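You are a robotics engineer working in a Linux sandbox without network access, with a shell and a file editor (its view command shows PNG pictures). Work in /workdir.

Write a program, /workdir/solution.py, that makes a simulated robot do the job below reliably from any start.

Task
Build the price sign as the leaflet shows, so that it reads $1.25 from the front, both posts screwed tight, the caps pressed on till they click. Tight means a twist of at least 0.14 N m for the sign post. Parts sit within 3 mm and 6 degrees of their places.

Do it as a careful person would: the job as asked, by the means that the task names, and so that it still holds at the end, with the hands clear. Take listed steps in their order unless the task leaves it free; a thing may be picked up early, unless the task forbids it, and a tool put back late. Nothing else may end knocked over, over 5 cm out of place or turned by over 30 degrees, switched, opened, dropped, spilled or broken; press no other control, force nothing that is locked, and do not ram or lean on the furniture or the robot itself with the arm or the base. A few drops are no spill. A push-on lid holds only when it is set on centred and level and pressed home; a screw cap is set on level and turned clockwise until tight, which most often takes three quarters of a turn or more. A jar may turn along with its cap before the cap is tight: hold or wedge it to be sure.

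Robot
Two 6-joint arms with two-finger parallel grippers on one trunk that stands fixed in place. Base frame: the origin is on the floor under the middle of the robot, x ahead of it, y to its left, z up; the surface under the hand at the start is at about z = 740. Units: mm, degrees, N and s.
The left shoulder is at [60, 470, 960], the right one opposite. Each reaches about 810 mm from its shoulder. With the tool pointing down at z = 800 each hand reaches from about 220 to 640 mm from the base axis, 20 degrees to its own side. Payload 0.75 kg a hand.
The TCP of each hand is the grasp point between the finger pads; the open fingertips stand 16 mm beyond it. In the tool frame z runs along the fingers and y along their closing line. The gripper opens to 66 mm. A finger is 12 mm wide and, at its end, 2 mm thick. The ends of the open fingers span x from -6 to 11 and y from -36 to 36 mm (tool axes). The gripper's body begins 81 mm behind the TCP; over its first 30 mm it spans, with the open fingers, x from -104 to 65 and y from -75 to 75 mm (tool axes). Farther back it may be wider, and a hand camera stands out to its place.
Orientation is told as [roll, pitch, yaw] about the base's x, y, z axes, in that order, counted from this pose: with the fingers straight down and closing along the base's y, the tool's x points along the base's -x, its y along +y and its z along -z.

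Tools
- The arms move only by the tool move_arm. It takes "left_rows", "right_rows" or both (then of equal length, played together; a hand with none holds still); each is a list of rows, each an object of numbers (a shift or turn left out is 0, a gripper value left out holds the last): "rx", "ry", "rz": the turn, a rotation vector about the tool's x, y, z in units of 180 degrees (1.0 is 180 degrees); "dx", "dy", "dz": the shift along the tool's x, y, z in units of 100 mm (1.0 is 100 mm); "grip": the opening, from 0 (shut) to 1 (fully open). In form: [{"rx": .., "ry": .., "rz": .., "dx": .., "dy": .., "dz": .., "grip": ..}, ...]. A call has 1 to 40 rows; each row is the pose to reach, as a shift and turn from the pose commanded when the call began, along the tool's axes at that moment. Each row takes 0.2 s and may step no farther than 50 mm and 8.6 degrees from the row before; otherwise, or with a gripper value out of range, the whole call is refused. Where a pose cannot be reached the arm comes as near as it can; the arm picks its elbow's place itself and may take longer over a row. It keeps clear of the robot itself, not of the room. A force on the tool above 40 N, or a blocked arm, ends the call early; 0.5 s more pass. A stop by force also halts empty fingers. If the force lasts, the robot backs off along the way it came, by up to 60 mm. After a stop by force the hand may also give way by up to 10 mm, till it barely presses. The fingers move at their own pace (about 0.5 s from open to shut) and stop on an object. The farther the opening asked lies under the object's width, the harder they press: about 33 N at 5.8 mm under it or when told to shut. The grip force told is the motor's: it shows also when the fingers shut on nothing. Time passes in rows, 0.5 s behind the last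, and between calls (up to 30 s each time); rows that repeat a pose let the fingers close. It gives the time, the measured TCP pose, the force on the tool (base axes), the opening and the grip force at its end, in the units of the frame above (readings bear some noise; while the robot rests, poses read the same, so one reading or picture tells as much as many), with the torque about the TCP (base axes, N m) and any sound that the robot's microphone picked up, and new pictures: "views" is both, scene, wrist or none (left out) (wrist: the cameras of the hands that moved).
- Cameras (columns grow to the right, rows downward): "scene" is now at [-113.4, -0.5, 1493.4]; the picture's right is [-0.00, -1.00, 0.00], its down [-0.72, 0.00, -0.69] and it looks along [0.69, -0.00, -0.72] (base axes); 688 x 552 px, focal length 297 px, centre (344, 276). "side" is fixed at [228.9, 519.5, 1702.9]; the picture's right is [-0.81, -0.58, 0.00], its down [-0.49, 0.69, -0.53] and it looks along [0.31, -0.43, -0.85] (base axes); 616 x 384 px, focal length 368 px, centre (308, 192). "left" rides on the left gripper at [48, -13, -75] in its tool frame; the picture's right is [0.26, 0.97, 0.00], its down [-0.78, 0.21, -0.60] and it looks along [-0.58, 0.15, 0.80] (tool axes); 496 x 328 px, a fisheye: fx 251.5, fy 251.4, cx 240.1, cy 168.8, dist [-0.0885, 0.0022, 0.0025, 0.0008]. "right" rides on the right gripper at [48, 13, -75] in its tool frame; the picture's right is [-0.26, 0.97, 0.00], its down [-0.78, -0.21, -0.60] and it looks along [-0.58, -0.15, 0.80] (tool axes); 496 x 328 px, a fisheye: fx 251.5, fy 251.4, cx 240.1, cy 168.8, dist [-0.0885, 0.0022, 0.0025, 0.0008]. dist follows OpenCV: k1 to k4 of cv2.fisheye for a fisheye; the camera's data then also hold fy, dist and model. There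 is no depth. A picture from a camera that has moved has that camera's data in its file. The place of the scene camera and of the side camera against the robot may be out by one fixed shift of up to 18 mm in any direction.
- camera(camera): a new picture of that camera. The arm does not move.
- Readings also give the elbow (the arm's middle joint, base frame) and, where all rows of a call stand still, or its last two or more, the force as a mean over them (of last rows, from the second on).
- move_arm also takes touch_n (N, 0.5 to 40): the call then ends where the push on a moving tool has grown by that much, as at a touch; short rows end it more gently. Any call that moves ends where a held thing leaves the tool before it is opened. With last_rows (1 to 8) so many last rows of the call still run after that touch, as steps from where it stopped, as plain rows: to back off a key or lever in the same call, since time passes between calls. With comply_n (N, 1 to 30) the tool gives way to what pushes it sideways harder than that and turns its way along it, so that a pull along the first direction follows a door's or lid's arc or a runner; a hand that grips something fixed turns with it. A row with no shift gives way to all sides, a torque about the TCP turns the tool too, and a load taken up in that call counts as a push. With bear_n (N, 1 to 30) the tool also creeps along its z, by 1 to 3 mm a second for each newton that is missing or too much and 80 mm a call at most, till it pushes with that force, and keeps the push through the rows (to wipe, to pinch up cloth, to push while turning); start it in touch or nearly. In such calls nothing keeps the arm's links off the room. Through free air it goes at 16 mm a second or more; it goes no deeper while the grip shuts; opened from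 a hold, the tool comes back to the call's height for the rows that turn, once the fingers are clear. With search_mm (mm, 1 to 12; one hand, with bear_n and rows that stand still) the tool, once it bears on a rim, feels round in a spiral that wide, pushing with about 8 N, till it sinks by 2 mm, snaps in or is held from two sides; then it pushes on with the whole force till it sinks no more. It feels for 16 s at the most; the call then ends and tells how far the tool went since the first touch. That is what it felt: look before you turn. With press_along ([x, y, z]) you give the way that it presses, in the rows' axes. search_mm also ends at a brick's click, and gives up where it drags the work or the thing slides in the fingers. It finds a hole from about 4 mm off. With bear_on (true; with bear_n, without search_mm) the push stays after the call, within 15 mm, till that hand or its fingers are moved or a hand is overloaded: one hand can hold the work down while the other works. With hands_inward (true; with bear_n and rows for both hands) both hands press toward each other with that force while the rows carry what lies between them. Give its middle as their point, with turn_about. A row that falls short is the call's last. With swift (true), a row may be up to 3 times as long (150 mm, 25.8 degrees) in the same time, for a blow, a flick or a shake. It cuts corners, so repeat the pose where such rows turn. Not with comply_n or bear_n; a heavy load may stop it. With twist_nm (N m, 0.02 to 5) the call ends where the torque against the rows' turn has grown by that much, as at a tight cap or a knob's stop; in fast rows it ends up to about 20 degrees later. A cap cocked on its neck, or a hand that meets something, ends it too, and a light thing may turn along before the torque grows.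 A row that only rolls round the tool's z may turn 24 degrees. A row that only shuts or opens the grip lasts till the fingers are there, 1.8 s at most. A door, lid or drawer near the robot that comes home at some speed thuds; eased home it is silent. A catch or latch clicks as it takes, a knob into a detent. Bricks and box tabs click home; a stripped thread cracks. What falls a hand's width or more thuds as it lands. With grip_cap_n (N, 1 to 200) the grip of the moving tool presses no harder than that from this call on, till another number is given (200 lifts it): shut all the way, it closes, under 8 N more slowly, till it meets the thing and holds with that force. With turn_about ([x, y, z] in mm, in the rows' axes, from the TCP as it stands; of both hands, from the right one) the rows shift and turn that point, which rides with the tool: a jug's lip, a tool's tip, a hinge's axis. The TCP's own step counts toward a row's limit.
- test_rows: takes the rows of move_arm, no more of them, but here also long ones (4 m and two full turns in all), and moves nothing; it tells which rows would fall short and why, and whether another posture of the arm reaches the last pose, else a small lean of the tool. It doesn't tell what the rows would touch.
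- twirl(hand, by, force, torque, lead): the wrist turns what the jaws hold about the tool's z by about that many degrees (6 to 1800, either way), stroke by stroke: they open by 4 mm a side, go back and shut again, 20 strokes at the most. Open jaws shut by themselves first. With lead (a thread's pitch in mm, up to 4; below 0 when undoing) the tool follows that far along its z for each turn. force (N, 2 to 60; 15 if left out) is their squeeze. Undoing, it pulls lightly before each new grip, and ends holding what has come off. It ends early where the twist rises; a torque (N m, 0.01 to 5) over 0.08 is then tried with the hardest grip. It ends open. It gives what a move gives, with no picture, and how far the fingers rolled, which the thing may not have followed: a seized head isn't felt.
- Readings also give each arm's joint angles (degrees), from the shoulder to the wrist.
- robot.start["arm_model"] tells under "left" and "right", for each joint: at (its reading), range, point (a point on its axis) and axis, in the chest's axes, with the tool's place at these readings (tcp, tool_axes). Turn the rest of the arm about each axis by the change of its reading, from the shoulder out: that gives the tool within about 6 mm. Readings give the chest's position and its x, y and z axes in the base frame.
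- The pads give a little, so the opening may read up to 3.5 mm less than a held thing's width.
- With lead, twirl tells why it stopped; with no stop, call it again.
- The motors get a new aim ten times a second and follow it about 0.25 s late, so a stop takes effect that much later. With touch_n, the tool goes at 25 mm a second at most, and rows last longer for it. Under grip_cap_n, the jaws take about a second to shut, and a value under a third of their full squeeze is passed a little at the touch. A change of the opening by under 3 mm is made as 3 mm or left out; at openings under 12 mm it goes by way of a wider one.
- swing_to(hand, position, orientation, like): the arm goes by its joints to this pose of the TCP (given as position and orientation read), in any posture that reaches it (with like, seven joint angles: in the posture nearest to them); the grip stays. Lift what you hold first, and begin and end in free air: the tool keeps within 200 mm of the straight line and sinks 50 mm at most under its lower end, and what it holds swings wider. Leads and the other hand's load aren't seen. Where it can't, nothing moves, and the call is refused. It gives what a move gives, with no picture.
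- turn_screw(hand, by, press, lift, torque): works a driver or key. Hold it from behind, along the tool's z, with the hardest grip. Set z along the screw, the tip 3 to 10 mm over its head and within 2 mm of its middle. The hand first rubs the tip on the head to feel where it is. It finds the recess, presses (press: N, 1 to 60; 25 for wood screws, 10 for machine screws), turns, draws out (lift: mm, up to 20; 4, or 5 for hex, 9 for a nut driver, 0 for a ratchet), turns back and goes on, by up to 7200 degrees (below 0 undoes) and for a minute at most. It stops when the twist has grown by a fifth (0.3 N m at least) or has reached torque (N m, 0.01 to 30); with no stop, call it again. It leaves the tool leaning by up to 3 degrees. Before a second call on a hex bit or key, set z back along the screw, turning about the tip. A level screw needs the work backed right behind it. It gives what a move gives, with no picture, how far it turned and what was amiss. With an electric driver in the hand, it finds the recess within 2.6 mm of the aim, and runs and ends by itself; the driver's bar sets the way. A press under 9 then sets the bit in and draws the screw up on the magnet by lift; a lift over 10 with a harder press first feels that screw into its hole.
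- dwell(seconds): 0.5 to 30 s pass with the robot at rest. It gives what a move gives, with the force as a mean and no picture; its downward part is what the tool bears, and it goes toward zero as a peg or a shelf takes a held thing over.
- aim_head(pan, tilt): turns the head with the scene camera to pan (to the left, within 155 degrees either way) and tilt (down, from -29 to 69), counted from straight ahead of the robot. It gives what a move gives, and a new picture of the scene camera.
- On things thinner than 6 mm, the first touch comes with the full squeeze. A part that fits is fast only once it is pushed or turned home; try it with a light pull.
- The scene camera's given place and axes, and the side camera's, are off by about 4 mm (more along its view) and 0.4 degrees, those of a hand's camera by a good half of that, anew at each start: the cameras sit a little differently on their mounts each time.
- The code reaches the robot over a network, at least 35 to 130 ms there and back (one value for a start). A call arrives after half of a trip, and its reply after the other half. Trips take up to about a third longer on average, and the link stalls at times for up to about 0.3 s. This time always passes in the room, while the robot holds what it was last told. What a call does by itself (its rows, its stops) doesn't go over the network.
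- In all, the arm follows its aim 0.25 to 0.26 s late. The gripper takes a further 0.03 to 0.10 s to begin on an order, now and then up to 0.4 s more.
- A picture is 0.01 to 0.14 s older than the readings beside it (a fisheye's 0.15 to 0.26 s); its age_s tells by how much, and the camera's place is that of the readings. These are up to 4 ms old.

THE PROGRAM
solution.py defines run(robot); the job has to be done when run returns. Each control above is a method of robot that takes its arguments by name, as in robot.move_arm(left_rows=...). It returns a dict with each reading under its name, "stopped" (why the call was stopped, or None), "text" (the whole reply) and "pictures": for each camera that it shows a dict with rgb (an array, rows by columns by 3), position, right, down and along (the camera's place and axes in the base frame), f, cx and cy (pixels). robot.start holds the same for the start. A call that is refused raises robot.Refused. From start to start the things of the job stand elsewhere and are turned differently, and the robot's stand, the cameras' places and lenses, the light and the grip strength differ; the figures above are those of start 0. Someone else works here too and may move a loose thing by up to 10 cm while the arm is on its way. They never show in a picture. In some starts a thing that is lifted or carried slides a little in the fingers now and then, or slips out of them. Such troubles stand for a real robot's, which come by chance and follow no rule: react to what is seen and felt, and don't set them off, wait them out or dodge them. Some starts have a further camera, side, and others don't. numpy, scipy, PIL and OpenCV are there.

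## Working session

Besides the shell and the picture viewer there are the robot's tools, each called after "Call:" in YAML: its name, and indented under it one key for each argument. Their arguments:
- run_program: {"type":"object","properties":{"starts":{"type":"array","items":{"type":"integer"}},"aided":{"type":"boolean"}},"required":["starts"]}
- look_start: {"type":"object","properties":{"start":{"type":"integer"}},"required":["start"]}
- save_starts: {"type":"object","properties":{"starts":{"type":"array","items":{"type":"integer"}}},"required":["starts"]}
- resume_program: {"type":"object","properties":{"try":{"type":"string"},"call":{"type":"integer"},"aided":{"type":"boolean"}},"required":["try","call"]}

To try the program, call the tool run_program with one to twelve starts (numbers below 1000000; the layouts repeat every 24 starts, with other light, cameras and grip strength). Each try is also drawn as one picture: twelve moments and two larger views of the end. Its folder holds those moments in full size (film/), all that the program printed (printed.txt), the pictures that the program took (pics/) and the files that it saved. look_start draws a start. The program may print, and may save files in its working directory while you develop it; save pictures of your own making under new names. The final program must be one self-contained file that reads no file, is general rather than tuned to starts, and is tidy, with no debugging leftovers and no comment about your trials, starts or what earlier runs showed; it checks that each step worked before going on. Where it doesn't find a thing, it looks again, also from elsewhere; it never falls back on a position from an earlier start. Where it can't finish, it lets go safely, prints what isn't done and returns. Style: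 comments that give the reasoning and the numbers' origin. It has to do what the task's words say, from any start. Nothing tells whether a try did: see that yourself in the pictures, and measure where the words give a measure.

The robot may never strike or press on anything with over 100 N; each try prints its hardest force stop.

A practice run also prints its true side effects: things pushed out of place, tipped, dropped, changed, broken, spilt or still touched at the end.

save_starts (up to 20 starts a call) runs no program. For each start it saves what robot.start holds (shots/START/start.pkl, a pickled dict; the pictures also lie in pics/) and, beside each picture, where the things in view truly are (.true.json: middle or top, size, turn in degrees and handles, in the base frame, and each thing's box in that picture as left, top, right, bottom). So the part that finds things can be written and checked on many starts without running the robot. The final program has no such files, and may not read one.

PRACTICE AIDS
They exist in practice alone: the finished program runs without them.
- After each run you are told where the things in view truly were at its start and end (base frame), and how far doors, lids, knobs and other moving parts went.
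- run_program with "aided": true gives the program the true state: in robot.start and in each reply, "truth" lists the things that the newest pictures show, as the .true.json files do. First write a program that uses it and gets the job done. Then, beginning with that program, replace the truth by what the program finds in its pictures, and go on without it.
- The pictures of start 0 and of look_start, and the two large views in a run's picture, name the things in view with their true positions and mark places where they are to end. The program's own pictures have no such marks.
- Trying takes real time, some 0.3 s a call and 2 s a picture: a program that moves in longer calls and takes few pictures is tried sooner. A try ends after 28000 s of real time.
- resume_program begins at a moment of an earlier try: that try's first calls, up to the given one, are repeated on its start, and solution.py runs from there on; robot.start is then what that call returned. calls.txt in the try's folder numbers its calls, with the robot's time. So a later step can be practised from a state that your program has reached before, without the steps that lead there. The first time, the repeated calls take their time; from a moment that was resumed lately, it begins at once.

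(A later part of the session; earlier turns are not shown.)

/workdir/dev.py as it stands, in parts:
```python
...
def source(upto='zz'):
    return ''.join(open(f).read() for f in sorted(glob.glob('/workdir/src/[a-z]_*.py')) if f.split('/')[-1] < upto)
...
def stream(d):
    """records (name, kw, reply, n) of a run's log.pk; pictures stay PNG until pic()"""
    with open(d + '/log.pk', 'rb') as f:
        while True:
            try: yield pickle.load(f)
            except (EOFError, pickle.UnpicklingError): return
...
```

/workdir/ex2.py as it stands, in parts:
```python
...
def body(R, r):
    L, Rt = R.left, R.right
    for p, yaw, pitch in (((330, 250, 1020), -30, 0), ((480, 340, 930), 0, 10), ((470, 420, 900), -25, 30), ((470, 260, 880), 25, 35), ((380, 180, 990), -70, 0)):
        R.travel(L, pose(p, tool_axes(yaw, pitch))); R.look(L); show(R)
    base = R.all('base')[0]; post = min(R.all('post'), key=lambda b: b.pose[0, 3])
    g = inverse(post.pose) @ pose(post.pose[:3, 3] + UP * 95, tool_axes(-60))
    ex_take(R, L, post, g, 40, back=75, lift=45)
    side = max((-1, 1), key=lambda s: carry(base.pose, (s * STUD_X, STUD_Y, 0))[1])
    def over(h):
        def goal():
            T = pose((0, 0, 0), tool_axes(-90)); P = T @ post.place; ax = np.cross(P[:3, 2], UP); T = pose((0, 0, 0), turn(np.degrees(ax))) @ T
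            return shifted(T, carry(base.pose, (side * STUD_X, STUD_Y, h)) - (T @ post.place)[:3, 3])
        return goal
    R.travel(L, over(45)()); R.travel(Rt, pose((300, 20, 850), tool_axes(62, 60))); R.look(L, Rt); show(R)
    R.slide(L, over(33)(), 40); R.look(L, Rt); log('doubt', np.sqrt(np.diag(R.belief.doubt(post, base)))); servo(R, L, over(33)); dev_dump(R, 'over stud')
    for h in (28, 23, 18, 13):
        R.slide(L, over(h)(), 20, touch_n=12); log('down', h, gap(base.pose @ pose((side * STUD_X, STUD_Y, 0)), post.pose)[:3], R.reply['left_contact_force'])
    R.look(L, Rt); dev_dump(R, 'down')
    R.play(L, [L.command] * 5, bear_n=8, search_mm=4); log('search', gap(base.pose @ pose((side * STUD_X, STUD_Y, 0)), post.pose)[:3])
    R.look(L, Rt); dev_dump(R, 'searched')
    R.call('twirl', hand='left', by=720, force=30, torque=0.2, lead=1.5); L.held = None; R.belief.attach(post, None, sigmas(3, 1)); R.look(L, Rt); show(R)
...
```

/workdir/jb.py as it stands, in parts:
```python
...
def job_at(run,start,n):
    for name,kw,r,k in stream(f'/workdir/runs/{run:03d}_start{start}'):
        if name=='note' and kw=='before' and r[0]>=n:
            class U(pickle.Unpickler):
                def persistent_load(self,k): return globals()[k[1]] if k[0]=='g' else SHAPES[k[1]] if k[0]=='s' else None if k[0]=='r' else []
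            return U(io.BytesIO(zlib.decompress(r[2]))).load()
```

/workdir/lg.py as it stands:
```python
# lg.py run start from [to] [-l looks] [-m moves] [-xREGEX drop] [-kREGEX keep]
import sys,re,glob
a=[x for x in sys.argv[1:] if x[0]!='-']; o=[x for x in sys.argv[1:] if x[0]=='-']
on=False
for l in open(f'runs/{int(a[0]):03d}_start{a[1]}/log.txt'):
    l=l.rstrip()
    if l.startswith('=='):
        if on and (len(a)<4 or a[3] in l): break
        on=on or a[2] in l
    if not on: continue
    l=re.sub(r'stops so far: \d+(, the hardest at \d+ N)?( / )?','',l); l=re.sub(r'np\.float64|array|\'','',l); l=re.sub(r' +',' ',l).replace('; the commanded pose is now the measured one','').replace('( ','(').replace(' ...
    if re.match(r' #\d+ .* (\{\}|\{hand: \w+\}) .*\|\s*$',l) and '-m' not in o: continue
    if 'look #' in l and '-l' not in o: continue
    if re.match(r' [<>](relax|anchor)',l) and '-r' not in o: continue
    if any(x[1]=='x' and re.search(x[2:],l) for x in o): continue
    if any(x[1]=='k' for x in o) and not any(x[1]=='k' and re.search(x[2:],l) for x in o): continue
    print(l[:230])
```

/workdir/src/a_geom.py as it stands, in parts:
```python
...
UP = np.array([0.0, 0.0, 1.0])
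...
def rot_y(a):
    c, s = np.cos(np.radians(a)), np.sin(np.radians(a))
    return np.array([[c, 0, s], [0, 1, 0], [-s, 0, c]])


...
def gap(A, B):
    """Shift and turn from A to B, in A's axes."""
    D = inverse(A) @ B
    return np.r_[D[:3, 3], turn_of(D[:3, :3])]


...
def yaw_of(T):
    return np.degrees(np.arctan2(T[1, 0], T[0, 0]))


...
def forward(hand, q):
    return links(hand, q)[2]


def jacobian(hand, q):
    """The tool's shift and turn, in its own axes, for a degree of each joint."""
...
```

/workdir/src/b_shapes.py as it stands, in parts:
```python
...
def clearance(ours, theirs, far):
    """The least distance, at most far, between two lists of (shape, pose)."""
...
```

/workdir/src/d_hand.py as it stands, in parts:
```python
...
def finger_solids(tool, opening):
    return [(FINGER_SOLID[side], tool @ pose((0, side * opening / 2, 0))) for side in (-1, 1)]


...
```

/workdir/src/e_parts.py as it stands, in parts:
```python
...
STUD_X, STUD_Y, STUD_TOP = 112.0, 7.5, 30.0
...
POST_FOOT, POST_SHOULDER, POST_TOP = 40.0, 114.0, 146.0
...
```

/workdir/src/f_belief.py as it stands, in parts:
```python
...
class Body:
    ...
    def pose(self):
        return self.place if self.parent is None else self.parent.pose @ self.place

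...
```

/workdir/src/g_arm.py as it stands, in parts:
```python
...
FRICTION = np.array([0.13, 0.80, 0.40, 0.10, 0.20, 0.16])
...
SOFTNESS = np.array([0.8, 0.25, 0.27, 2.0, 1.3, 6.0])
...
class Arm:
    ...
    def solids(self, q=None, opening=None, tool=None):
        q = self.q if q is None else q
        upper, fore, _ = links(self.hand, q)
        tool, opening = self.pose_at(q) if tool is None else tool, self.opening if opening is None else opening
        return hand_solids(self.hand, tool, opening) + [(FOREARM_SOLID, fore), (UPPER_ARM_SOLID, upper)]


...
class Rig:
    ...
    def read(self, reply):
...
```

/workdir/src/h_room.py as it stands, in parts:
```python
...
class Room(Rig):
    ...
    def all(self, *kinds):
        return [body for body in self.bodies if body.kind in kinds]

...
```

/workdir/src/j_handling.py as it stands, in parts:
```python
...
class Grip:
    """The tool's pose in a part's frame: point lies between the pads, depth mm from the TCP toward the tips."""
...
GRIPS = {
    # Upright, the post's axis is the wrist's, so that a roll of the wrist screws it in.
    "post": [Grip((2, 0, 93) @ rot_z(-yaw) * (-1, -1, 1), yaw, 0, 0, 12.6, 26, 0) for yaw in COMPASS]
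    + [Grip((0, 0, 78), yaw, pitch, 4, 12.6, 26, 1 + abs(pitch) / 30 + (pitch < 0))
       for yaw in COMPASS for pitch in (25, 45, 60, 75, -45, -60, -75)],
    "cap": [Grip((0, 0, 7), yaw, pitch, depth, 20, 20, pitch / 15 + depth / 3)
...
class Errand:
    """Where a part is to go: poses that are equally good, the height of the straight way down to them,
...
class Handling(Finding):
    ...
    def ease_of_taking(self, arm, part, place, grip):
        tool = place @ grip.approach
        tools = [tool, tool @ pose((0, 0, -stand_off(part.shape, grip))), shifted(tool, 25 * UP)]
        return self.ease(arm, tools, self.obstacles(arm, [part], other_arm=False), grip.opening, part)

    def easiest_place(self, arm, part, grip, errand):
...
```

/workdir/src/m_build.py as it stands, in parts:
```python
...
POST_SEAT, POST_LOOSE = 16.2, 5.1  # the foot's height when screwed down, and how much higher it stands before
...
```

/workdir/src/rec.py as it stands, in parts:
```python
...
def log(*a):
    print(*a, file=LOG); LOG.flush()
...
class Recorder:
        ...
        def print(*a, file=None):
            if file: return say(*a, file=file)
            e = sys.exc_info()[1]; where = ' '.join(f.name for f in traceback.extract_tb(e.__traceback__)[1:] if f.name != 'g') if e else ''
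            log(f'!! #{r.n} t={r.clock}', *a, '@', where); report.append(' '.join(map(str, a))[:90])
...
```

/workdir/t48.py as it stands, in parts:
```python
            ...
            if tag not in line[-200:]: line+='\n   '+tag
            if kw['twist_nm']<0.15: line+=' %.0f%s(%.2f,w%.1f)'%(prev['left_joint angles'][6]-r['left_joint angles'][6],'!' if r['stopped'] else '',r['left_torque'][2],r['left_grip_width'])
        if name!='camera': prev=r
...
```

```bash
cd /workdir && cat src/d_hand.py jb.py; cat t41.py; ls runs/021_start81/dbg | grep -E '^06[0-2]'
```

```text
# ---------------------------------------------------------------------------
# The gripper. A finger's points are (x, distance from its pad, z) in the tool's frame,
# triangulated from the hand cameras' pictures at several openings.
# ---------------------------------------------------------------------------

MOUNT = {"left": pose((48.0, -13.0, -75.0), rot_z(75.15) @ rot_x(-36.64)),
         "right": pose((48.0, 13.0, -75.0), rot_z(104.85) @ rot_x(-36.64))}
FULL_OPENING = 66.0
# Straight stretches of a finger's outline: from, to, outward direction.
FINGER_LINES = (((9.22, 3.52, 13.99), (17.89, 21.85, -28.78), (0.5, 0.7, 0.5)),
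                ((9.57, 0.11, 16.99), (-0.41, 0.0, 16.71), (0.0, -1.0, 0.5)),
                ((-0.95, 0.0, 17.12), (-13.9, 3.59, -18.5), (-0.5, -1.0, 0.0)),
                ((-15.59, 4.06, -23.38), (-24.9, 6.68, -49.33), (-0.5, -1.0, 0.0)))
FINGER_BLADE = ((9.6, 0, 17), (-0.6, 0, 17), (9, 2.3, 17), (-0.6, 2.3, 17), (20, 26, -38), (-20, 26, -38),
                (21, 4, -40), (-33, 8, -72), (21, 6, -72), (21, 27, -72), (-33, 27, -72))
FINGER_KNUCKLE = [(20 + 9.5 * np.cos(a), y, -51 + 9.5 * np.sin(a)) for a in np.arange(10) * np.pi / 5 for y in (5, 26)]


def finger_shape(side):
    shape, mirror = Shape(), np.array([1.0, side, 1.0])
    for a, b, out in FINGER_LINES:
        to_eye = unit(MOUNT["left"][:3, 3] * (1, 0, 1) - a)
        shape.line(a * mirror, b * mirror, (0.3 * unit(out) + to_eye) * mirror, (0.3 * unit(out) - to_eye) * mirror,
                   DARK)
    return shape


FINGER_OUTLINE = {side: finger_shape(side) for side in (-1, 1)}
FINGER_SOLID = {side: Shape().solid(np.array(FINGER_BLADE) * (1, side, 1), 8).solid(
    np.array(FINGER_KNUCKLE) * (1, side, 1), 12) for side in (-1, 1)}
# Behind the fingers: their bar, the motor, the bracket that stands out, and the wrist.
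PALM_SOLID = (Shape().block((-25, 22), (-75, 75), (-111, -80), 12).block((-40, 20), (-20, 20), (-140, -85), 20)
              .block((-107, -40), (-26, 26), (-133, -92), 14).block((-32, 32), (-32, 32), (-228, -140), 20))
LENS_SOLID = Shape().block((-17, 17), (-17, 17), (-20, 8), 12)
UPPER_ARM_SOLID = Shape().block((-35, 35), (-45, 45), (-30, 330), 30).block((0, 90), (-50, 50), (265, 335), 30)
FOREARM_SOLID = Shape().block((-28, 28), (-36, 36), (0, FOREARM + 20), 20)


def finger_solids(tool, opening):
    return [(FINGER_SOLID[side], tool @ pose((0, side * opening / 2, 0))) for side in (-1, 1)]


def hand_solids(hand, tool, opening):
    return finger_solids(tool, opening) + [(PALM_SOLID, tool), (LENS_SOLID, tool @ pose(MOUNT[hand][:3, 3]))]


def mask_fingers(view, mount, opening):
    """Takes the camera's own fingers, with a margin of about 3 pixels, out of the usable picture."""
    rows, columns = np.mgrid[0:view.height:2, 0:view.width:2]
    far = view.rays(np.c_[columns.ravel(), rows.ravel()] + 0.5) * 500
    hidden = np.zeros(len(far), bool)
    for shape, place in finger_solids(inverse(mount), opening):
        back = inverse(place)
        hidden |= shape.hides(back[:3, 3], carry(back, far), 0.3)
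    hidden = cv2.dilate(hidden.reshape(rows.shape).astype(np.uint8), np.ones((3, 3), np.uint8))
    view.usable &= np.kron(hidden, np.ones((2, 2), np.uint8))[:view.height, :view.width] == 0


# helper: load the Job as it was before the study of picture n
from dev import *; exec(source()); import io
def job_at(run,start,n):
    for name,kw,r,k in stream(f'/workdir/runs/{run:03d}_start{start}'):
        if name=='note' and kw=='before' and r[0]>=n:
            class U(pickle.Unpickler):
                def persistent_load(self,k): return globals()[k[1]] if k[0]=='g' else SHAPES[k[1]] if k[0]=='s' else None if k[0]=='r' else []
            return U(io.BytesIO(zlib.decompress(r[2]))).load()
import sys, cv2, numpy as np
from dev import sheet
d=sys.argv[1]; ims=[]
import glob
for n in sys.argv[2:]:
    f=glob.glob(f'runs/{d}/dbg/{int(n):04d}_*.jpg')[0]; im=cv2.imread(f); cv2.putText(im,f.split('/')[-1],(5,20),0,.7,(255,255,255),2); ims.append(im)
sheet(ims,2)
0600_right.jpg
0601_left.jpg
0604_right.jpg
0605_left.jpg
0608_right.jpg
0609_left.jpg
0612_right.jpg
0613_left.jpg
0616_right.jpg
0617_left.jpg
0621_right.jpg
0622_left.jpg
0625_right.jpg
0626_left.jpg
0629_right.jpg
```

```bash
cd /workdir && cat > t84.py <<'E'
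from jb import *
np.set_printoptions(precision=1,suppress=True,linewidth=200)
for run,start,n in ((21,81,604),(21,81,647)):
    J=job_at(run,start,n); a=J.right
    post=max(J.all('post'),key=lambda p:p.place[0,3])
    sol=a.solids()
    print([round(clearance([s],[(post.shape,post.pose)],30),1) for s in sol], a.hold.pitch, gap(J.base.pose,a.pose))
    print([ (b.kind,round(clearance(sol,[(b.shape,b.pose)],30),1)) for b in J.bodies if b is not a.held and clearance(sol,[(b.shape,b.pose)],30)<29])
E
OMP_NUM_THREADS=1 python t84.py; python t41.py 021_start81 604 605; for s in 72 73 74 75 76 77 78 79 80 81 82 83; do python lg.py 21 $s "tile '5'" | grep '>take' | cut -c1-70; done
```

```text
[np.float64(-0.6), 30, 30, 30, 30, 30] 32 [  77.4    2.4  148.2 -109.7  110.4   35.4]
[('tile', np.float64(2.9)), ('post', np.float64(-0.6))]
[np.float64(-0.5), 30, 30, 30, 30, 30] 32 [  77.1    3.1  148.  -109.1  109.2   37.1]
[('tile', np.float64(3.3)), ('post', np.float64(-0.5))]
 >take #527 t=790.1 (right, tile, ([0., 0., 66.]), 90, 44, est [591.2 
 >take #610 t=985.4 (right, tile, ([0., 0., 66.]), 90, 38, est [590.3 
 >take #594 t=917.2 (right, tile, ([0., 0., 66.]), 90, 38, est [584.8 
 >take #545 t=801.4 (right, tile, ([0., 0., 66.]), 90, 38, est [585.4 
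 >take #596 t=843.3 (right, tile, ([0., 0., 66.]), 90, 38, est [587.6 
 >take #522 t=817.1 (right, tile, ([0., 0., 66.]), 90, 32, est [592.4 
 >take #476 t=719.9 (right, tile, ([0., 0., 66.]), 90, 38, est [591.9 
 >take #546 t=919.5 (right, tile, ([0., 0., 66.]), 90, 38, est [585.3 
 >take #699 t=1130.2 (right, tile, ([0., 0., 66.]), 90, 38, est [582.3
 >take #574 t=908.9 (right, tile, ([0., 0., 66.]), 90, 32, est [585.5 
 >take #522 t=826.1 (right, tile, ([0., 0., 66.]), 90, 38, est [589.1 
 >take #601 t=927.1 (right, tile, ([0., 0., 66.]), 90, 38, est [589.4 
```

View /workdir/v/a.png

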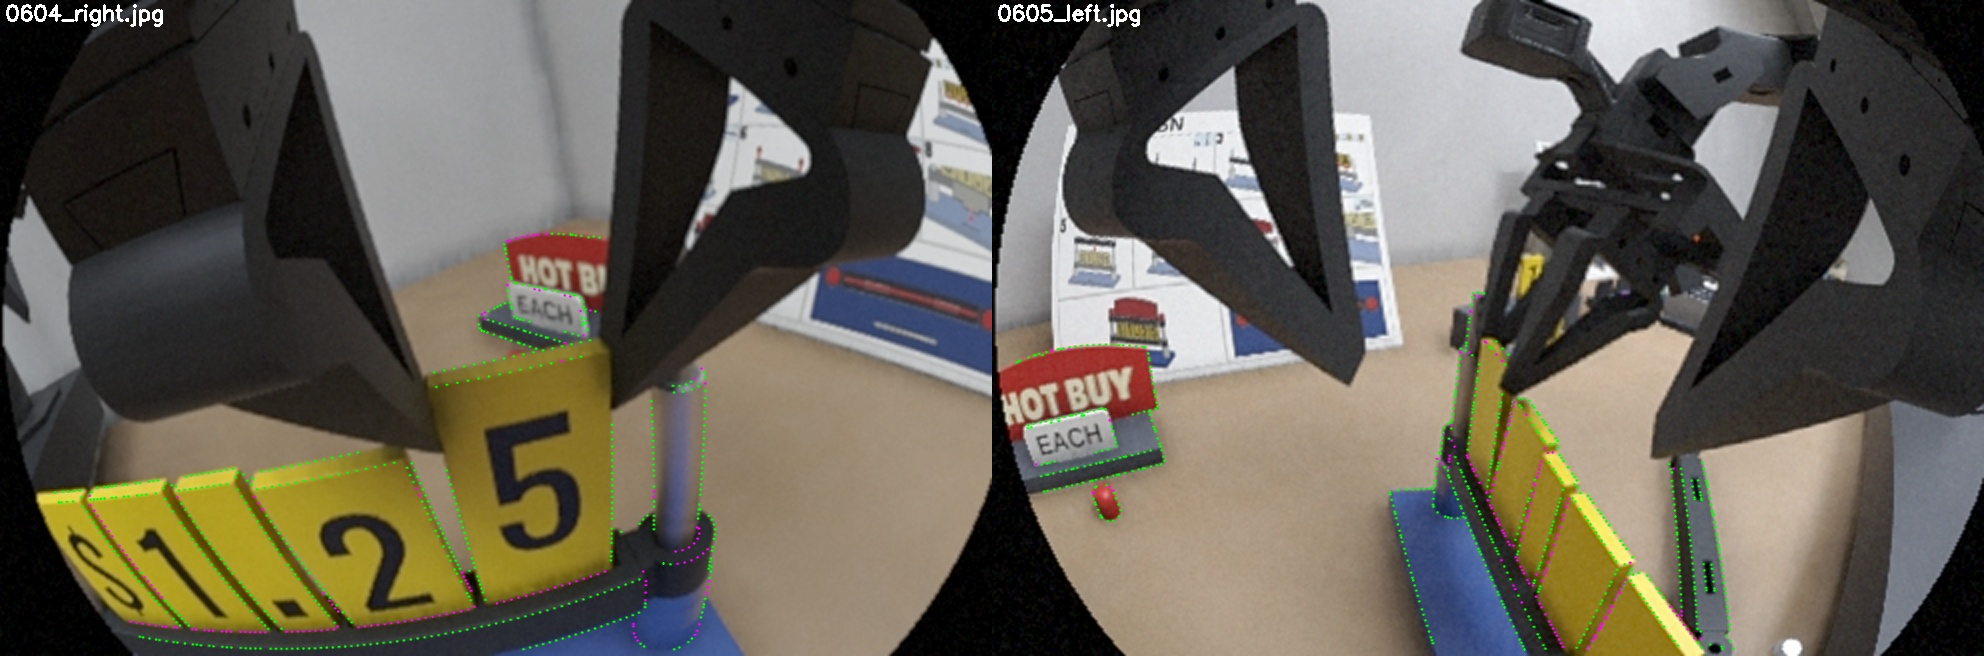

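```bash
cd /workdir && cat > t85.py <<'E'
from jb import *
np.set_printoptions(precision=1,suppress=True,linewidth=200)
J=job_at(21,81,604); a=J.right
post=max(J.all('post'),key=lambda p:p.place[0,3]); nb=J.tiles['2']; rail=J.all('tile rail')[0]
seatp=J.base.pose@pose((74,STUD_Y,POST_SEAT+POST_FOOT+6))
P=(post.shape,J.base.pose@pose((112,STUD_Y,POST_SEAT))); N=(nb.shape,J.base.pose@pose((33,STUD_Y,POST_SEAT+POST_FOOT+6)))
for gz,dep in ((66,10.5),(68,12)):
  for pitch in (32,38,44,50,56):
    g=Grip((0,0,gz),90,pitch,dep,36,11,0); out=[]
    for lean in (4,3,2,1):
        for z in (11,8):
            T=seatp@pose((-0.3,-0.3,z),rot_y(lean))@g.place
            s=finger_solids(T,35)
            out.append('%4.1f/%4.1f'%(clearance(s,[N],30),clearance(s,[P],30)))
        out.append('|')
    print(gz,pitch,*out)
t=J.tiles['5']
J2=job_at(21,81,575); t=J2.tiles['5']
for g in GRIPS['tile']: print(g.pitch, J2.ease_of_taking(J2.right,t,t.pose,g), J2.easiest_place(J2.right,t,g,Errand([seatp@pose(UP*22)],15,play=0))[0])
E
OMP_NUM_THREADS=1 python t85.py
```

```text
66 32  4.3/-2.3  4.3/-3.5 |  3.8/-1.7  3.7/-2.0 |  3.4/-0.1  2.5/-1.2 |  2.3/ 1.3  1.4/ 0.5 |
66 38  4.3/-0.7  4.3/-1.2 |  3.3/-0.2  3.3/-0.6 |  3.2/ 0.6  2.4/ 0.4 |  2.1/ 1.8  1.2/ 1.4 |
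66 44  4.3/ 0.5  4.3/ 0.5 |  3.2/ 1.6  3.2/ 1.5 |  2.9/ 2.0  2.2/ 2.1 |  1.9/ 2.9  1.1/ 2.8 |
66 50  4.2/ 1.5  4.2/ 1.7 |  3.1/ 2.4  3.1/ 2.8 |  2.3/ 3.6  2.0/ 3.6 |  1.6/ 4.2  0.9/ 4.3 |
66 56  4.2/ 3.0  4.1/ 2.4 |  3.1/ 3.5  3.0/ 3.6 |  2.0/ 4.1  1.9/ 4.6 |  1.4/ 5.6  0.8/ 5.4 |
68 32  6.1/-1.8  4.6/-2.3 |  5.4/-0.4  4.5/-1.2 |  4.7/ 1.1  3.8/ 0.1 |  3.6/ 2.8  2.6/ 1.6 |
68 38  5.4/-0.6  4.5/-0.3 |  5.0/ 0.6  4.2/ 0.1 |  4.4/ 1.7  3.6/ 1.0 |  3.3/ 3.3  2.4/ 2.3 |
68 44  4.7/ 1.0  4.5/ 1.0 |  4.3/ 1.7  3.9/ 1.8 |  4.0/ 2.8  3.4/ 2.7 |  3.0/ 3.8  2.2/ 3.8 |
68 50  4.4/ 2.2  4.4/ 2.5 |  3.7/ 3.2  3.5/ 3.2 |  3.5/ 3.8  3.1/ 3.8 |  2.7/ 4.8  2.0/ 5.1 |
68 56  4.4/ 3.1  4.4/ 3.2 |  3.3/ 3.7  3.3/ 4.2 |  3.0/ 5.2  2.9/ 5.0 |  2.4/ 6.0  1.8/ 5.9 |
26 3.751515966798789 3.647815985890348
32 3.7970747463185957 4.670413830878188
38 3.097575091172131 4.303073752293217
44 2.594249169495849 2.4358787765888796
50 2.572576245946861 -6.453504383127379
56 2.997441147585441 None
```

```bash
cd /workdir && grep -H -i -E "slipped|left the|leaves the|slid|thud" runs/01[3-9]_*/log.txt runs/02*/log.txt | grep -v -E "^\S+\s+slide #" | cut -c1-260 | sed 's/runs\///; s/log.txt//' | head -40
```

```text
013_start14/:  #25 t=31.6 move_arm {} -> p[276.7, 153.7, 773.0] o[-2.3, 2.4, -101.1] F[-0.2, 0.3, 0.2] T[0.1, -0.01, -0.08] w0.0 | left joints allow a turn about the tool's z of: [130.0, -220.0] / stopped in row 4 (left hand): the held thing left t
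016_start25/:  #77 t=111.4 move_arm left {} -> p[601.0, 177.8, 773.1] F[0.4, 0.3, 1.1] T[0.21, 0.07, 0.1] w0.0 | stopped in row 5 (left hand): the held thing left the tool; the commanded pose is now the measured one
016_start25/:  #96 t=137.1 move_arm left {} -> p[531.7, 174.6, 772.9] F[-0.8, 0.4, -0.9] T[-0.03, -0.18, -0.03] w0.0 | stopped in row 3 (left hand): the held thing left the tool; the commanded pose is now the measured one
016_start27/:  #419 t=639.6 move_arm right {} -> p[342.8, -60.1, 859.7] F[-0.5, -1.5, -0.7] T[0.09, -0.18, 0.03] w0.0 | stops so far: 1 / stopped in row 8 (right hand): the held thing left the tool; the commanded pose is now the measured one
016_start27/:!! #420 t=640.4 the tile rail: the right arm was stopped: stopped in row 8 (right hand): the held thing left the tool; the commanded pose is now the measured one @ hang_rail fetch_for fetch relocate set_down travel
016_start38/:  #62 t=103.2 move_arm left {} -> p[244.0, 170.1, 773.1] F[1.5, 0.4, 0.1] T[0.19, 0.05, -0.02] w0.0 | stopped in row 3 (left hand): the held thing left the tool; the commanded pose is now the measured one
016_start45/:!! #687 t=1008.0 the tile '.': a straight move is out of reach @ slot_tile enter enter slide
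016_start47/:  #355 t=556.3 move_arm left {} -> p[293.6, 7.8, 785.1] F[-2.7, 4.9, 0.9] T[-0.2, -0.08, -0.03] w0.0 | stops so far: 1 / stopped in row 5 (left hand): the held thing left the tool; the commanded pose is now the measured one
016_start47/:!! #356 t=557.0 the tile rail: the tile rail has slipped out @ hang_rail fetch_for fetch take check_hold
018_start48/:  #83 t=140.0 move_arm left {} -> p[309.0, 163.4, 769.5] F[-0.8, 0.5, -0.1] T[0.07, -0.02, -0.05] w0.0 | stopped in row 5 (left hand): the held thing left the tool; the commanded pose is now the measured one
018_start48/:  #112 t=185.5 move_arm left {} -> p[262.4, 196.6, 771.6] F[-1.7, 1.9, -0.6] T[-0.21, -0.11, 0.07] w0.0 | stopped in row 3 (left hand): the held thing left the tool; the commanded pose is now the measured one
018_start49/:    self.slide(arm, goal, 40)
018_start49/:  File "solution.py", line 1052, in slide
018_start55/:  #604 t=848.2 move_arm right {} -> p[352.4, -172.8, 786.4] F[1.5, 2.5, -0.4] T[-0.01, -0.03, 0.04] w0.0 | stopped in row 6 (right hand): the held thing left the tool; the commanded pose is now the measured one
018_start55/:!! #605 t=849.1 bringing the grooved rail within reach: the grooved rail has slipped out @ gather_rail relocate take check_hold
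018_start55/:  #629 t=890.2 move_arm right {} -> p[361.7, -131.5, 838.7] F[2.4, 2.8, 0.4] T[-0.08, 0.16, -0.02] w0.0 | stopped in row 8 (right hand): the held thing left the tool; the commanded pose is now the measured one
018_start55/:!! #630 t=891.0 bringing the grooved rail within reach: the right arm was stopped: stopped in row 8 (right hand): the held thing left the tool; the commanded pose is now the measured one @ gather_rail relocate set_down travel
018_start56/:!! #787 t=1078.1 the tile '.': a straight move is out of reach @ slot_tile enter enter steer slide
020_start60/:!! #791 t=1170.3 the header card: a straight move is out of reach @ slot_header fetch_for fetch take close_in slide
020_start65/:!! #623 t=862.3 the tile '5': a straight move is out of reach @ slot_tile enter enter steer slide
020_start66/:  #204 t=312.7 move_arm left {} -> p[528.0, 46.5, 786.8] F[-2.1, 1.9, -0.6] T[-0.14, -0.2, -0.04] w0.0 | stopped in row 5 (left hand): the held thing left the tool; the commanded pose is now the measured one
020_start69/:  #49 t=79.5 move_arm left {} -> p[262.6, 67.7, 774.6] F[-0.6, 1.5, 0.0] T[-0.1, -0.1, -0.05] w0.0 | stopped in row 4 (left hand): the held thing left the tool; the commanded pose is now the measured one
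020_start69/:  #860 t=1219.7 move_arm left {} -> p[341.3, 132.7, 961.8] F[-0.6, 2.0, -2.6] T[-0.16, 0.02, -0.16] w21.8 | heard: thud
021_start76/:  #53 t=79.2 move_arm left {} -> p[376.3, 152.0, 771.3] F[1.3, -2.0, 0.2] T[0.17, 0.15, -0.04] w0.0 | stopped in row 6 (left hand): the held thing left the tool; the commanded pose is now the measured one
021_start76/:  #94 t=126.7 move_arm left {} -> p[578.3, 125.2, 778.7] F[2.6, -1.0, -0.3] T[0.17, 0.12, -0.04] w0.0 | stopped in row 5 (left hand): the held thing left the tool; the commanded pose is now the measured one
021_start76/:  #114 t=150.3 move_arm left {} -> p[552.5, 134.0, 779.9] F[6.6, -4.6, -0.8] T[0.16, 0.08, -0.1] w0.0 | stopped in row 4 (left hand): the held thing left the tool; the commanded pose is now the measured one
021_start80/:  #110 t=177.3 move_arm left {} -> p[394.3, 7.1, 776.7] F[-1.2, 0.8, 0.1] T[-0.06, 0.06, 0.05] w0.0 | stopped in row 3 (left hand): the held thing left the tool; the commanded pose is now the measured one
021_start83/:  #109 t=172.3 move_arm left {} -> p[480.7, 43.9, 777.0] F[-1.3, 2.7, 0.7] T[-0.19, -0.04, 0.01] w0.0 | stopped in row 1 (left hand): the held thing left the tool; the commanded pose is now the measured one
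```

```bash
cd /workdir && grep -h -o "heard: .*" runs/02*/log.txt | sort | uniq -c; for d in runs/021_*; do s=${d##*start}; echo -n "$s: "; python lg.py 21 $s "tightening the right" "tile rail" -r | grep ">relax" | sed -E 's/.*T, \[([^]]*)\], w, ([0-9.]+).*/[\1] w\2/' | tr '\n' ' '; echo; done; ls runs/021_start72; cat runs/021_start72/printed.txt | head
```

```text
     46 heard: snap
      1 heard: thud
72: [0.01, 0.03, 0.55] w25.0 [0.01, -0.14, 0.34] w24.1 
73: [-0.07, -0.2, 0.52] w24.3 [-0.16, -0.19, 0.33] w24.8 
74: [0.18, -0.05, 0.66] w24.3 [-0.08, -0.22, 0.54] w24.5 
75: [0.12, -0.07, 0.53] w24.4 [-0.14, -0.24, 0.58] w24.8 
76: [0.02, -0.05, 0.33] w22.7 [-0.03, -0.08, 0.43] w24.8 
77: [-0.08, -0.16, 0.49] w24.2 [-0.04, -0.22, 0.29] w24.9 
78: [0.07, -0.05, 0.33] w24.3 [0.02, -0.18, 0.48] w24.6 
79: [-0.03, -0.24, 0.55] w24.8 [-0.01, -0.16, 0.48] w24.8 
80: [0.03, -0.12, 0.26] w25.0 [-0.03, -0.18, 0.4] w24.8 
81: [-0.05, -0.25, 0.53] w24.9 [0.03, -0.21, 0.41] w24.9 
82: [0.1, 0.02, 0.56] w24.8 [-0.19, -0.14, 0.51] w24.8 
83: [0.08, -0.01, 0.49] w24.4 [0.0, -0.09, 0.34] w24.6 
calls.txt
ck
dbg
film
film.png
log.pk
log.txt
pics
printed.txt
solution.py
t=1150.7 setting the header upright: the header card is not where it was
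```

```bash
cd /workdir && cat dev.py | head -40; cat > t86.py <<'E'
from dev import *; exec(source()); import re,glob
np.set_printoptions(precision=2,suppress=True,linewidth=200)
TF=FRICTION/SOFTNESS
for d in sorted(glob.glob('runs/021_*')):
    txt=open(d+'/log.txt').read()
    ns=[int(m) for m in re.findall(r"<clasp #(\d+) t=\S+ \(\"post's foot",txt)]
    hs=re.findall(r"<foot_grip #\d+ t=\S+ \('(\w+)', (\d+), (\d+)",txt)
    R={}
    for name,kw,r,k in stream('/workdir/'+d):
        if name!='note' and any(n<=k<=n+3 for n in ns): R[k]=(name,kw,r)
        if k>max(ns)+4: break
    for n,(h,yaw,pitch) in zip(ns,hs):
        q0,q1=[np.delete(R[k][2][h+'_joint angles'],2) for k in (n,n+1)]
        T=forward(h,q1); J=jacobian(h,q1).copy()   # tool axes, per degree
        Jb=np.vstack([T[:3,:3]@J[:3]*57.3/1000,T[:3,:3]@J[3:]])
        s=np.sign(q1-q0)*(np.abs(q1-q0)>0.5)
        w=np.linalg.solve(Jb.T,-TF*s)
        r=R[n+1][2]
        turned=yaw_of(pose(R=forward(h,q1)[:3,:3]@forward(h,q0)[:3,:3].T))
        print(d[-2:],h[0],yaw,pitch,'turn %.1f'%turned,'Tz %.2f fric %.2f net %.2f'%(r[h+'_torque'][2],w[5],r[h+'_torque'][2]-w[5]),'F',np.array(r[h+'_contact_force']),w[:3],'grip',r[h+'_grasp_force'],'before',R[n][2][h+'_torque'][2],'relaxed',R[n+2][2][h+'_torque'][2],'open',R[n+3][2][h+'_torque'][2])
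E
OMP_NUM_THREADS=1 python t86.py
```

```text
import pickle, zlib, glob, sys, json, time
import numpy as np
np.set_printoptions(precision=2, suppress=True, linewidth=200)
def source(upto='zz'):
    return ''.join(open(f).read() for f in sorted(glob.glob('/workdir/src/[a-z]_*.py')) if f.split('/')[-1] < upto)
def loadlog(d):
    return pickle.loads(zlib.decompress(open(d + '/log.pkz', 'rb').read()))
def draw(view, outlines, scale=2, gamma=0.7, crop=None):
    import cv2
    im = (255 * (view.rgb[..., ::-1] / 255) ** gamma).astype(np.uint8)
    im[~view.usable] = (im[~view.usable] * 0.6 + np.array([40, 0, 40])).astype(np.uint8)
    im = cv2.resize(im, None, fx=scale, fy=scale, interpolation=cv2.INTER_CUBIC)
    for o in outlines:
        ok = (o.weights * (np.abs(o.offsets) < 1.0)).max(1) > 0.15 if hasattr(o, 'weights') and len(o.pixels) else np.ones(len(o.pixels), bool)
        for p, g in zip(o.pixels, ok):
            cv2.circle(im, tuple(np.round(((p + .5) * scale - .5) * 16).astype(int)), 12, (0, 255, 0) if g else (255, 0, 255), -1, cv2.LINE_AA, 4)
    if crop is not None:
        x, y, w, h = crop; im = im[int(y * scale):int((y + h) * scale), int(x * scale):int((x + w) * scale)]
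    return im
def sheet(ims, cols, out='/workdir/v/a.png'):
    import cv2
    H = max(i.shape[0] for i in ims); W = max(i.shape[1] for i in ims)
    ims = [cv2.copyMakeBorder(i, 0, H - i.shape[0], 0, W - i.shape[1], 0) for i in ims]
    while len(ims) % cols: ims.append(np.zeros_like(ims[0]))
    cv2.imwrite(out, np.vstack([np.hstack(ims[i:i + cols]) for i in range(0, len(ims), cols)]))
def scatter(x, y, xl=None, yl=None, c=None, title='', W=260, H=300, line=False):
    import cv2
    x, y = np.asarray(x, float), np.asarray(y, float); xl = xl or (x.min(), x.max() + 1e-9); yl = yl or (y.min(), y.max() + 1e-9)
    im = np.full((H, W, 3), 255, np.uint8); P = lambda a, b: (int((a - xl[0]) / (xl[1] - xl[0]) * (W - 1)), int((yl[1] - b) / (yl[1] - yl[0]) * (H - 1)))
    def ticks(l): st = 10 ** np.floor(np.log10((l[1] - l[0]) / 2)); st *= 1 if (l[1] - l[0]) / st < 9 else 2 if (l[1] - l[0]) / st < 15 else 5; return np.arange(np.ceil(l[0] / st), l[1] / st) * st
    for t in ticks(xl): cv2.line(im, P(t, yl[0]), P(t, yl[1]), (225,) * 3 if abs(t) > 1e-9 else (150,) * 3); cv2.putText(im, '%g' % t, (P(t, 0)[0] + 1, H - 3), 0, .33, (0, 0, 0))
    for t in ticks(yl): cv2.line(im, P(xl[0], t), P(xl[1], t), (225,) * 3 if abs(t) > 1e-9 else (150,) * 3); cv2.putText(im, '%g' % t, (2, P(0, t)[1] - 1), 0, .33, (0, 0, 0))
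    c = np.zeros(len(x)) if c is None else np.asarray(c, float); c = cv2.applyColorMap((255 * (c - c.min()) / (np.ptp(c) + 1e-9)).astype(np.uint8)[None], cv2.COLORMAP_JET)[0]
    for a, b, k in zip(x, y, c): cv2.circle(im, P(a, b), 2, tuple(int(v) for v in k), -1)
    if line: cv2.polylines(im, [np.array([P(a, b) for a, b in zip(x, y)])], False, (0, 0, 0))
    cv2.putText(im, title, (30, 12), 0, .4, (0, 0, 0)); cv2.rectangle(im, (0, 0), (W - 1, H - 1), (0, 0, 0)); return im
def stream(d):
    """records (name, kw, reply, n) of a run's log.pk; pictures stay PNG until pic()"""
    with open(d + '/log.pk', 'rb') as f:
        while True:
72 l 270 45 turn -26.7 Tz 0.55 fric 1.95 net -1.40 F [ 4.1 -8.2 -4.2] [  8.19 -12.73  -7.89] grip 32.7 before -0.03 relaxed -0.17 open -0.18
72 l 90 45 turn -26.9 Tz 0.34 fric 1.58 net -1.24 F [-8.1  5.6  2.9] [-10.59   8.79   8.42] grip 33.0 before -0.1 relaxed 0.14 open -0.08
73 l 135 45 turn -27.1 Tz 0.52 fric 2.84 net -2.32 F [-11.2   4.1   1.9] [-16.79   9.5    7.25] grip 33.0 before 0.16 relaxed 0.2 open 0.2
73 l 90 45 turn -28.2 Tz 0.33 fric 1.71 net -1.38 F [-6.   1.7  1.9] [-10.91   8.45   8.38] grip 33.1 before -0.24 relaxed 0.09 open -0.05
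74 l 240 45 turn -26.7 Tz 0.66 fric 2.04 net -1.38 F [  9.2 -12.9  -7.4] [  7.96 -13.55  -7.78] grip 33.7 before 0.32 relaxed -0.08 open 0.01
74 l 105 45 turn -26.9 Tz 0.54 fric 1.78 net -1.24 F [-8.8  4.1  4.2] [-9.77  8.63  8.8 ] grip 33.3 before 0.0 relaxed 0.12 open 0.05
75 l 210 45 turn -26.0 Tz 0.53 fric 1.76 net -1.23 F [  8.2 -11.8  -7.5] [  8.13 -12.77  -7.79] grip 33.5 before 0.14 relaxed 0.11 open -0.04
75 l 120 45 turn -26.6 Tz 0.58 fric 1.68 net -1.10 F [-5.8  3.6  0.6] [-10.7    8.72   8.32] grip 33.2 before 0.08 relaxed 0.0 open -0.08
76 l 270 45 turn -26.2 Tz 0.33 fric 1.77 net -1.44 F [ 10.7 -13.9  -5.3] [  8.53 -12.5   -7.99] grip 33.4 before -0.22 relaxed -0.19 open -0.21
76 l 105 45 turn -26.9 Tz 0.43 fric 1.78 net -1.35 F [-6.9  3.8  1. ] [-10.79   6.34   9.14] grip 33.4 before -0.13 relaxed 0.17 open 0.03
77 l 135 45 turn -26.6 Tz 0.49 fric 2.62 net -2.13 F [-9.2  4.1  1.7] [-15.66   9.95   7.3 ] grip 32.8 before 0.15 relaxed 0.33 open -0.02
77 l 90 45 turn -27.1 Tz 0.29 fric 1.51 net -1.22 F [-7.3  6.1  0.6] [-10.23   8.97   8.47] grip 33.1 before 0.04 relaxed 0.12 open 0.01
78 l 270 45 turn -27.0 Tz 0.33 fric 2.04 net -1.71 F [ 10.5 -13.2  -4.4] [  8.24 -13.14  -7.91] grip 33.3 before 0.09 relaxed 0.25 open 0.01
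78 l 135 45 turn -26.2 Tz 0.48 fric 1.73 net -1.25 F [-5.6  2.5  0.7] [-10.23   7.1    9.18] grip 31.4 before 0.12 relaxed -0.1 open -0.12
79 l 135 45 turn -26.8 Tz 0.55 fric 2.72 net -2.17 F [-11.1   5.6   1.1] [-16.7    9.29   7.29] grip 32.4 before 0.25 relaxed -0.17 open 0.02
79 l 90 45 turn -26.7 Tz 0.48 fric 1.70 net -1.22 F [-8.7  6.7  1.8] [-10.69   8.8    8.35] grip 31.3 before -0.14 relaxed -0.06 open 0.13
80 l 240 45 turn -26.9 Tz 0.26 fric 1.85 net -1.59 F [  7.2 -10.8  -7.8] [  7.71 -12.53  -8.02] grip 22.0 before -0.14 relaxed 0.06 open -0.07
80 l 105 45 turn -26.8 Tz 0.40 fric 1.60 net -1.20 F [-7.4  3.9  2.8] [-10.03   6.96   9.37] grip 22.2 before 0.05 relaxed 0.04 open 0.14
81 l 75 45 turn -27.1 Tz 0.53 fric 2.79 net -2.26 F [-10.5   4.7   1.7] [-16.35   9.34   7.28] grip 32.3 before 0.04 relaxed 0.39 open -0.01
81 l 105 45 turn -27.3 Tz 0.41 fric 1.75 net -1.34 F [-6.8  5.   5.9] [-10.22   7.57   8.98] grip 32.0 before -0.01 relaxed 0.05 open -0.07
82 l 240 45 turn -26.6 Tz 0.56 fric 1.76 net -1.20 F [ 6.  -8.9 -6. ] [  7.77 -12.4   -8.  ] grip 33.5 before -0.02 relaxed -0.07 open -0.16
82 l 90 52 turn -27.3 Tz 0.51 fric 1.87 net -1.36 F [-6.6  5.5  1.8] [-10.62  10.14   8.55] grip 33.1 before -0.22 relaxed 0.05 open -0.11
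83 l 240 45 turn -27.0 Tz 0.49 fric 1.85 net -1.36 F [  7.  -10.3  -5.4] [  7.68 -12.78  -8.04] grip 32.6 before -0.11 relaxed 0.04 open -0.06
83 l 90 45 turn -27.5 Tz 0.34 fric 1.53 net -1.19 F [-8.2  5.9  3. ] [-10.42   8.52   8.59] grip 32.7 before -0.07 relaxed 0.09 open 0.03
```

```bash
cd /workdir && cat > t87.py <<'E'
from dev import *
import re,glob
prev=None; D={}
for name,kw,r,k in stream('/workdir/runs/021_start80'):
    if name=='note': continue
    if name=='dwell' and k in range(150,200): print(r['text'][:900].replace('\n',' | ')); 
    if name in('camera','dwell') and prev and 'left_torque' in r and 'left_torque' in prev[1]:
        D.setdefault((prev[0],name),[]).append(np.r_[np.subtract(r['left_torque'],prev[1]['left_torque']),np.subtract(r['left_contact_force'],prev[1]['left_contact_force'])])
    prev=(name,r)
    if k>600: break
for k,v in D.items(): print(k,len(v),np.std(v,0))
E
python t87.py | tail -5 | cut -c1-900; grep -h "<clasp" runs/02*/log.txt runs/018*/log.txt | grep foot | sed -E 's/.*, ([0-9.]+)\)/\1/' | sort -n | tr '\n' ' '; echo; grep -h "<foot_grip" runs/02*/log.txt | sed -E "s/.*'post': ([0-9]+).*/\1/" | sort -n | tr '\n' ' '
```

```text
clock: 306.6 | left_position: [466.1, 81.7, 883.3] | left_orientation: [-1.3, -0.4, 115.9] | left_contact_force: [-1.5, 0.0, 0.7] | left_mean force: [-0.85, 1.03, -0.28] | left_torque: [-0.01, 0.05, -0.03] | left_grip_width: 11.8 | left_grasp_force: 21.4 | left_joint angles: [44.2, 48.1, 0.0, 48.2, -1.4, 83.6, 160.2] | left_elbow: [248.9, 287.0, 1116.0] | right_position: [442.1, -15.3, 834.0] | right_orientation: [-3.1, -60.6, 76.6] | right_contact_force: [-6.1, -5.0, 3.7] | right_mean force: [-6.38, -6.35, 3.29] | right_torque: [0.24, 0.04, 0.11] | right_grip_width: 66.0 | right_grasp_force: 0.1 | right_joint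 angles: [41.0, 39.5, 0.0, 98.1, 114.9, 30.7, -137.3] | right_elbow: [239.1, -315.0, 1153.0] | chest position: [-0.0, -0.0, 959.9] | chest axes: [[1.0, 0.0, 0.0], [0.0, 1.0, 0.0], [0.0, 0.0, 1.0]] | head pan, tilt: [0.0, 48.0]
clock: 310.4 | left_position: [466.3, 81.5, 869.9] | left_orientation: [-1.4, -0.1, 115.9] | left_contact_force: [-9.3, 8.8, -1.7] | left_mean force: [-9.1, 9.01, -0.6] | left_torque: [-0.15, -0.17, 0.0] | left_grip_width: 11.8 | left_grasp_force: 22.3 | left_joint angles: [44.2, 48.5, 0.0, 50.0, -1.4, 81.0, 160.3] | left_elbow: [249.0, 286.0, 1114.0] | right_position: [442.5, -15.0, 834.0] | right_orientation: [-3.2, -60.7, 76.7] | right_contact_force: [-5.0, -3.8, 3.5] | right_mean force: [-5.13, -4.95, 3.23] | right_torque: [0.17, 0.04, 0.11] | right_grip_width: 66.0 | right_grasp_force: 0.1 | right_joint angles: [41.0, 39.6, 0.0, 97.9, 114.9, 30.6, -137.2] | right_elbow: [239.0, -314.1, 1153.1] | chest position: [-0.0, -0.0, 959.9] | chest axes: [[1.0, 0.0, 0.0], [0.0, 1.0, 0.0], [0.0, 0.0, 1.0]] | head pan, tilt: [0.0, 48.0]
clock: 315.4 | left_position: [467.4, 80.3, 861.9] | left_orientation: [-1.5, 0.0, 115.9] | left_contact_force: [2.6, -2.0, 3.7] | left_mean force: [2.47, -1.69, 3.68] | left_torque: [0.17, 0.19, -0.02] | left_grip_width: 11.8 | left_grasp_force: 22.1 | left_joint angles: [44.2, 49.2, 0.0, 50.3, -1.4, 80.0, 160.3] | left_elbow: [250.9, 285.0, 1110.9] | right_position: [443.0, -14.4, 834.0] | right_orientation: [-3.3, -60.7, 76.8] | right_contact_force: [-4.6, -3.8, 3.1] | right_mean force: [-3.65, -3.58, 2.72] | right_torque: [0.14, 0.05, 0.04] | right_grip_width: 66.0 | right_grasp_force: 0.2 | right_joint angles: [41.0, 39.7, 0.0, 97.8, 114.9, 30.6, -137.2] | right_elbow: [239.0, -314.1, 1153.1] | chest position: [-0.0,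 -0.0, 959.9] | chest axes: [[1.0, 0.0, 0.0], [0.0, 1.0, 0.0], [0.0, 0.0, 1.0]] | head pan, tilt: [0.0, 48.0]
clock: 328.4 | left_position: [467.7, 81.7, 856.4] | left_orientation: [-1.2, 0.4, 115.4] | left_contact_force: [-3.0, 3.1, -1.7] | left_mean force: [-3.54, 3.06, -1.41] | left_torque: [-0.17, -0.11, 0.0] | left_grip_width: 38.8 | left_grasp_force: 0.1 | left_joint angles: [44.0, 49.0, 0.0, 51.7, -1.0, 78.4, 159.5] | left_elbow: [251.0, 286.0, 1112.1] | right_position: [443.2, -13.9, 833.5] | right_orientation: [-3.4, -60.6, 76.9] | right_contact_force: [-1.9, -1.4, 1.8] | right_mean force: [-1.87, -1.65, 1.56] | right_torque: [0.08, 0.04, 0.03] | right_grip_width: 66.0 | right_grasp_force: 0.1 | right_joint angles: [41.1, 39.8, 0.0, 97.7, 114.9, 30.5, -137.2] | right_elbow: [239.1, -313.9, 1152.0] | chest position: [-0.0, -0.0, 959.9] | chest axes: [[1.0, 0.0, 0.0], [0.0, 1.0, 0.0], [0.0, 0.0, 1.0]] | head pan, tilt: [0.0, 48.0]
('move_arm', 'dwell') 92 [0.06 0.07 0.03 1.67 1.66 0.77]
21.4 21.7 21.9 22.0 22.1 31.8 32.1 32.3 32.4 32.4 32.4 32.5 32.5 32.5 32.5 32.6 32.6 32.6 32.6 32.6 32.7 32.7 32.7 32.7 32.7 32.7 32.8 32.8 32.8 32.8 32.8 32.8 32.8 32.8 32.8 32.8 32.9 32.9 32.9 32.9 32.9 32.9 32.9 32.9 32.9 32.9 32.9 32.9 32.9 32.9 32.9 33.0 33.0 33.0 33.0 33.0 33.0 33.0 33.0 33.0 33.0 33.1 33.1 33.1 33.1 33.1 33.1 33.1 33.2 33.2 33.2 33.2 33.2 33.2 33.2 33.2 33.2 33.2 33.2 33.2 33.3 33.3 33.3 33.3 33.3 33.3 33.3 33.4 33.4 33.4 33.4 33.4 33.4 33.6 33.6 33.7 33.7 
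1438 1438 1445 1446 1447 1448 1449 1451 1453 1457 1461 1463 1464 1465 1466 1467 1472 1474 1478 1478 1479 1479 1479 1481 1495 1500 1509 1510 1516 1521 1524 1526 1526 1535 1539 1543 1548 1549 1552 1560 1594 1685 1726 1739 1986 2005 2014 2312 
```

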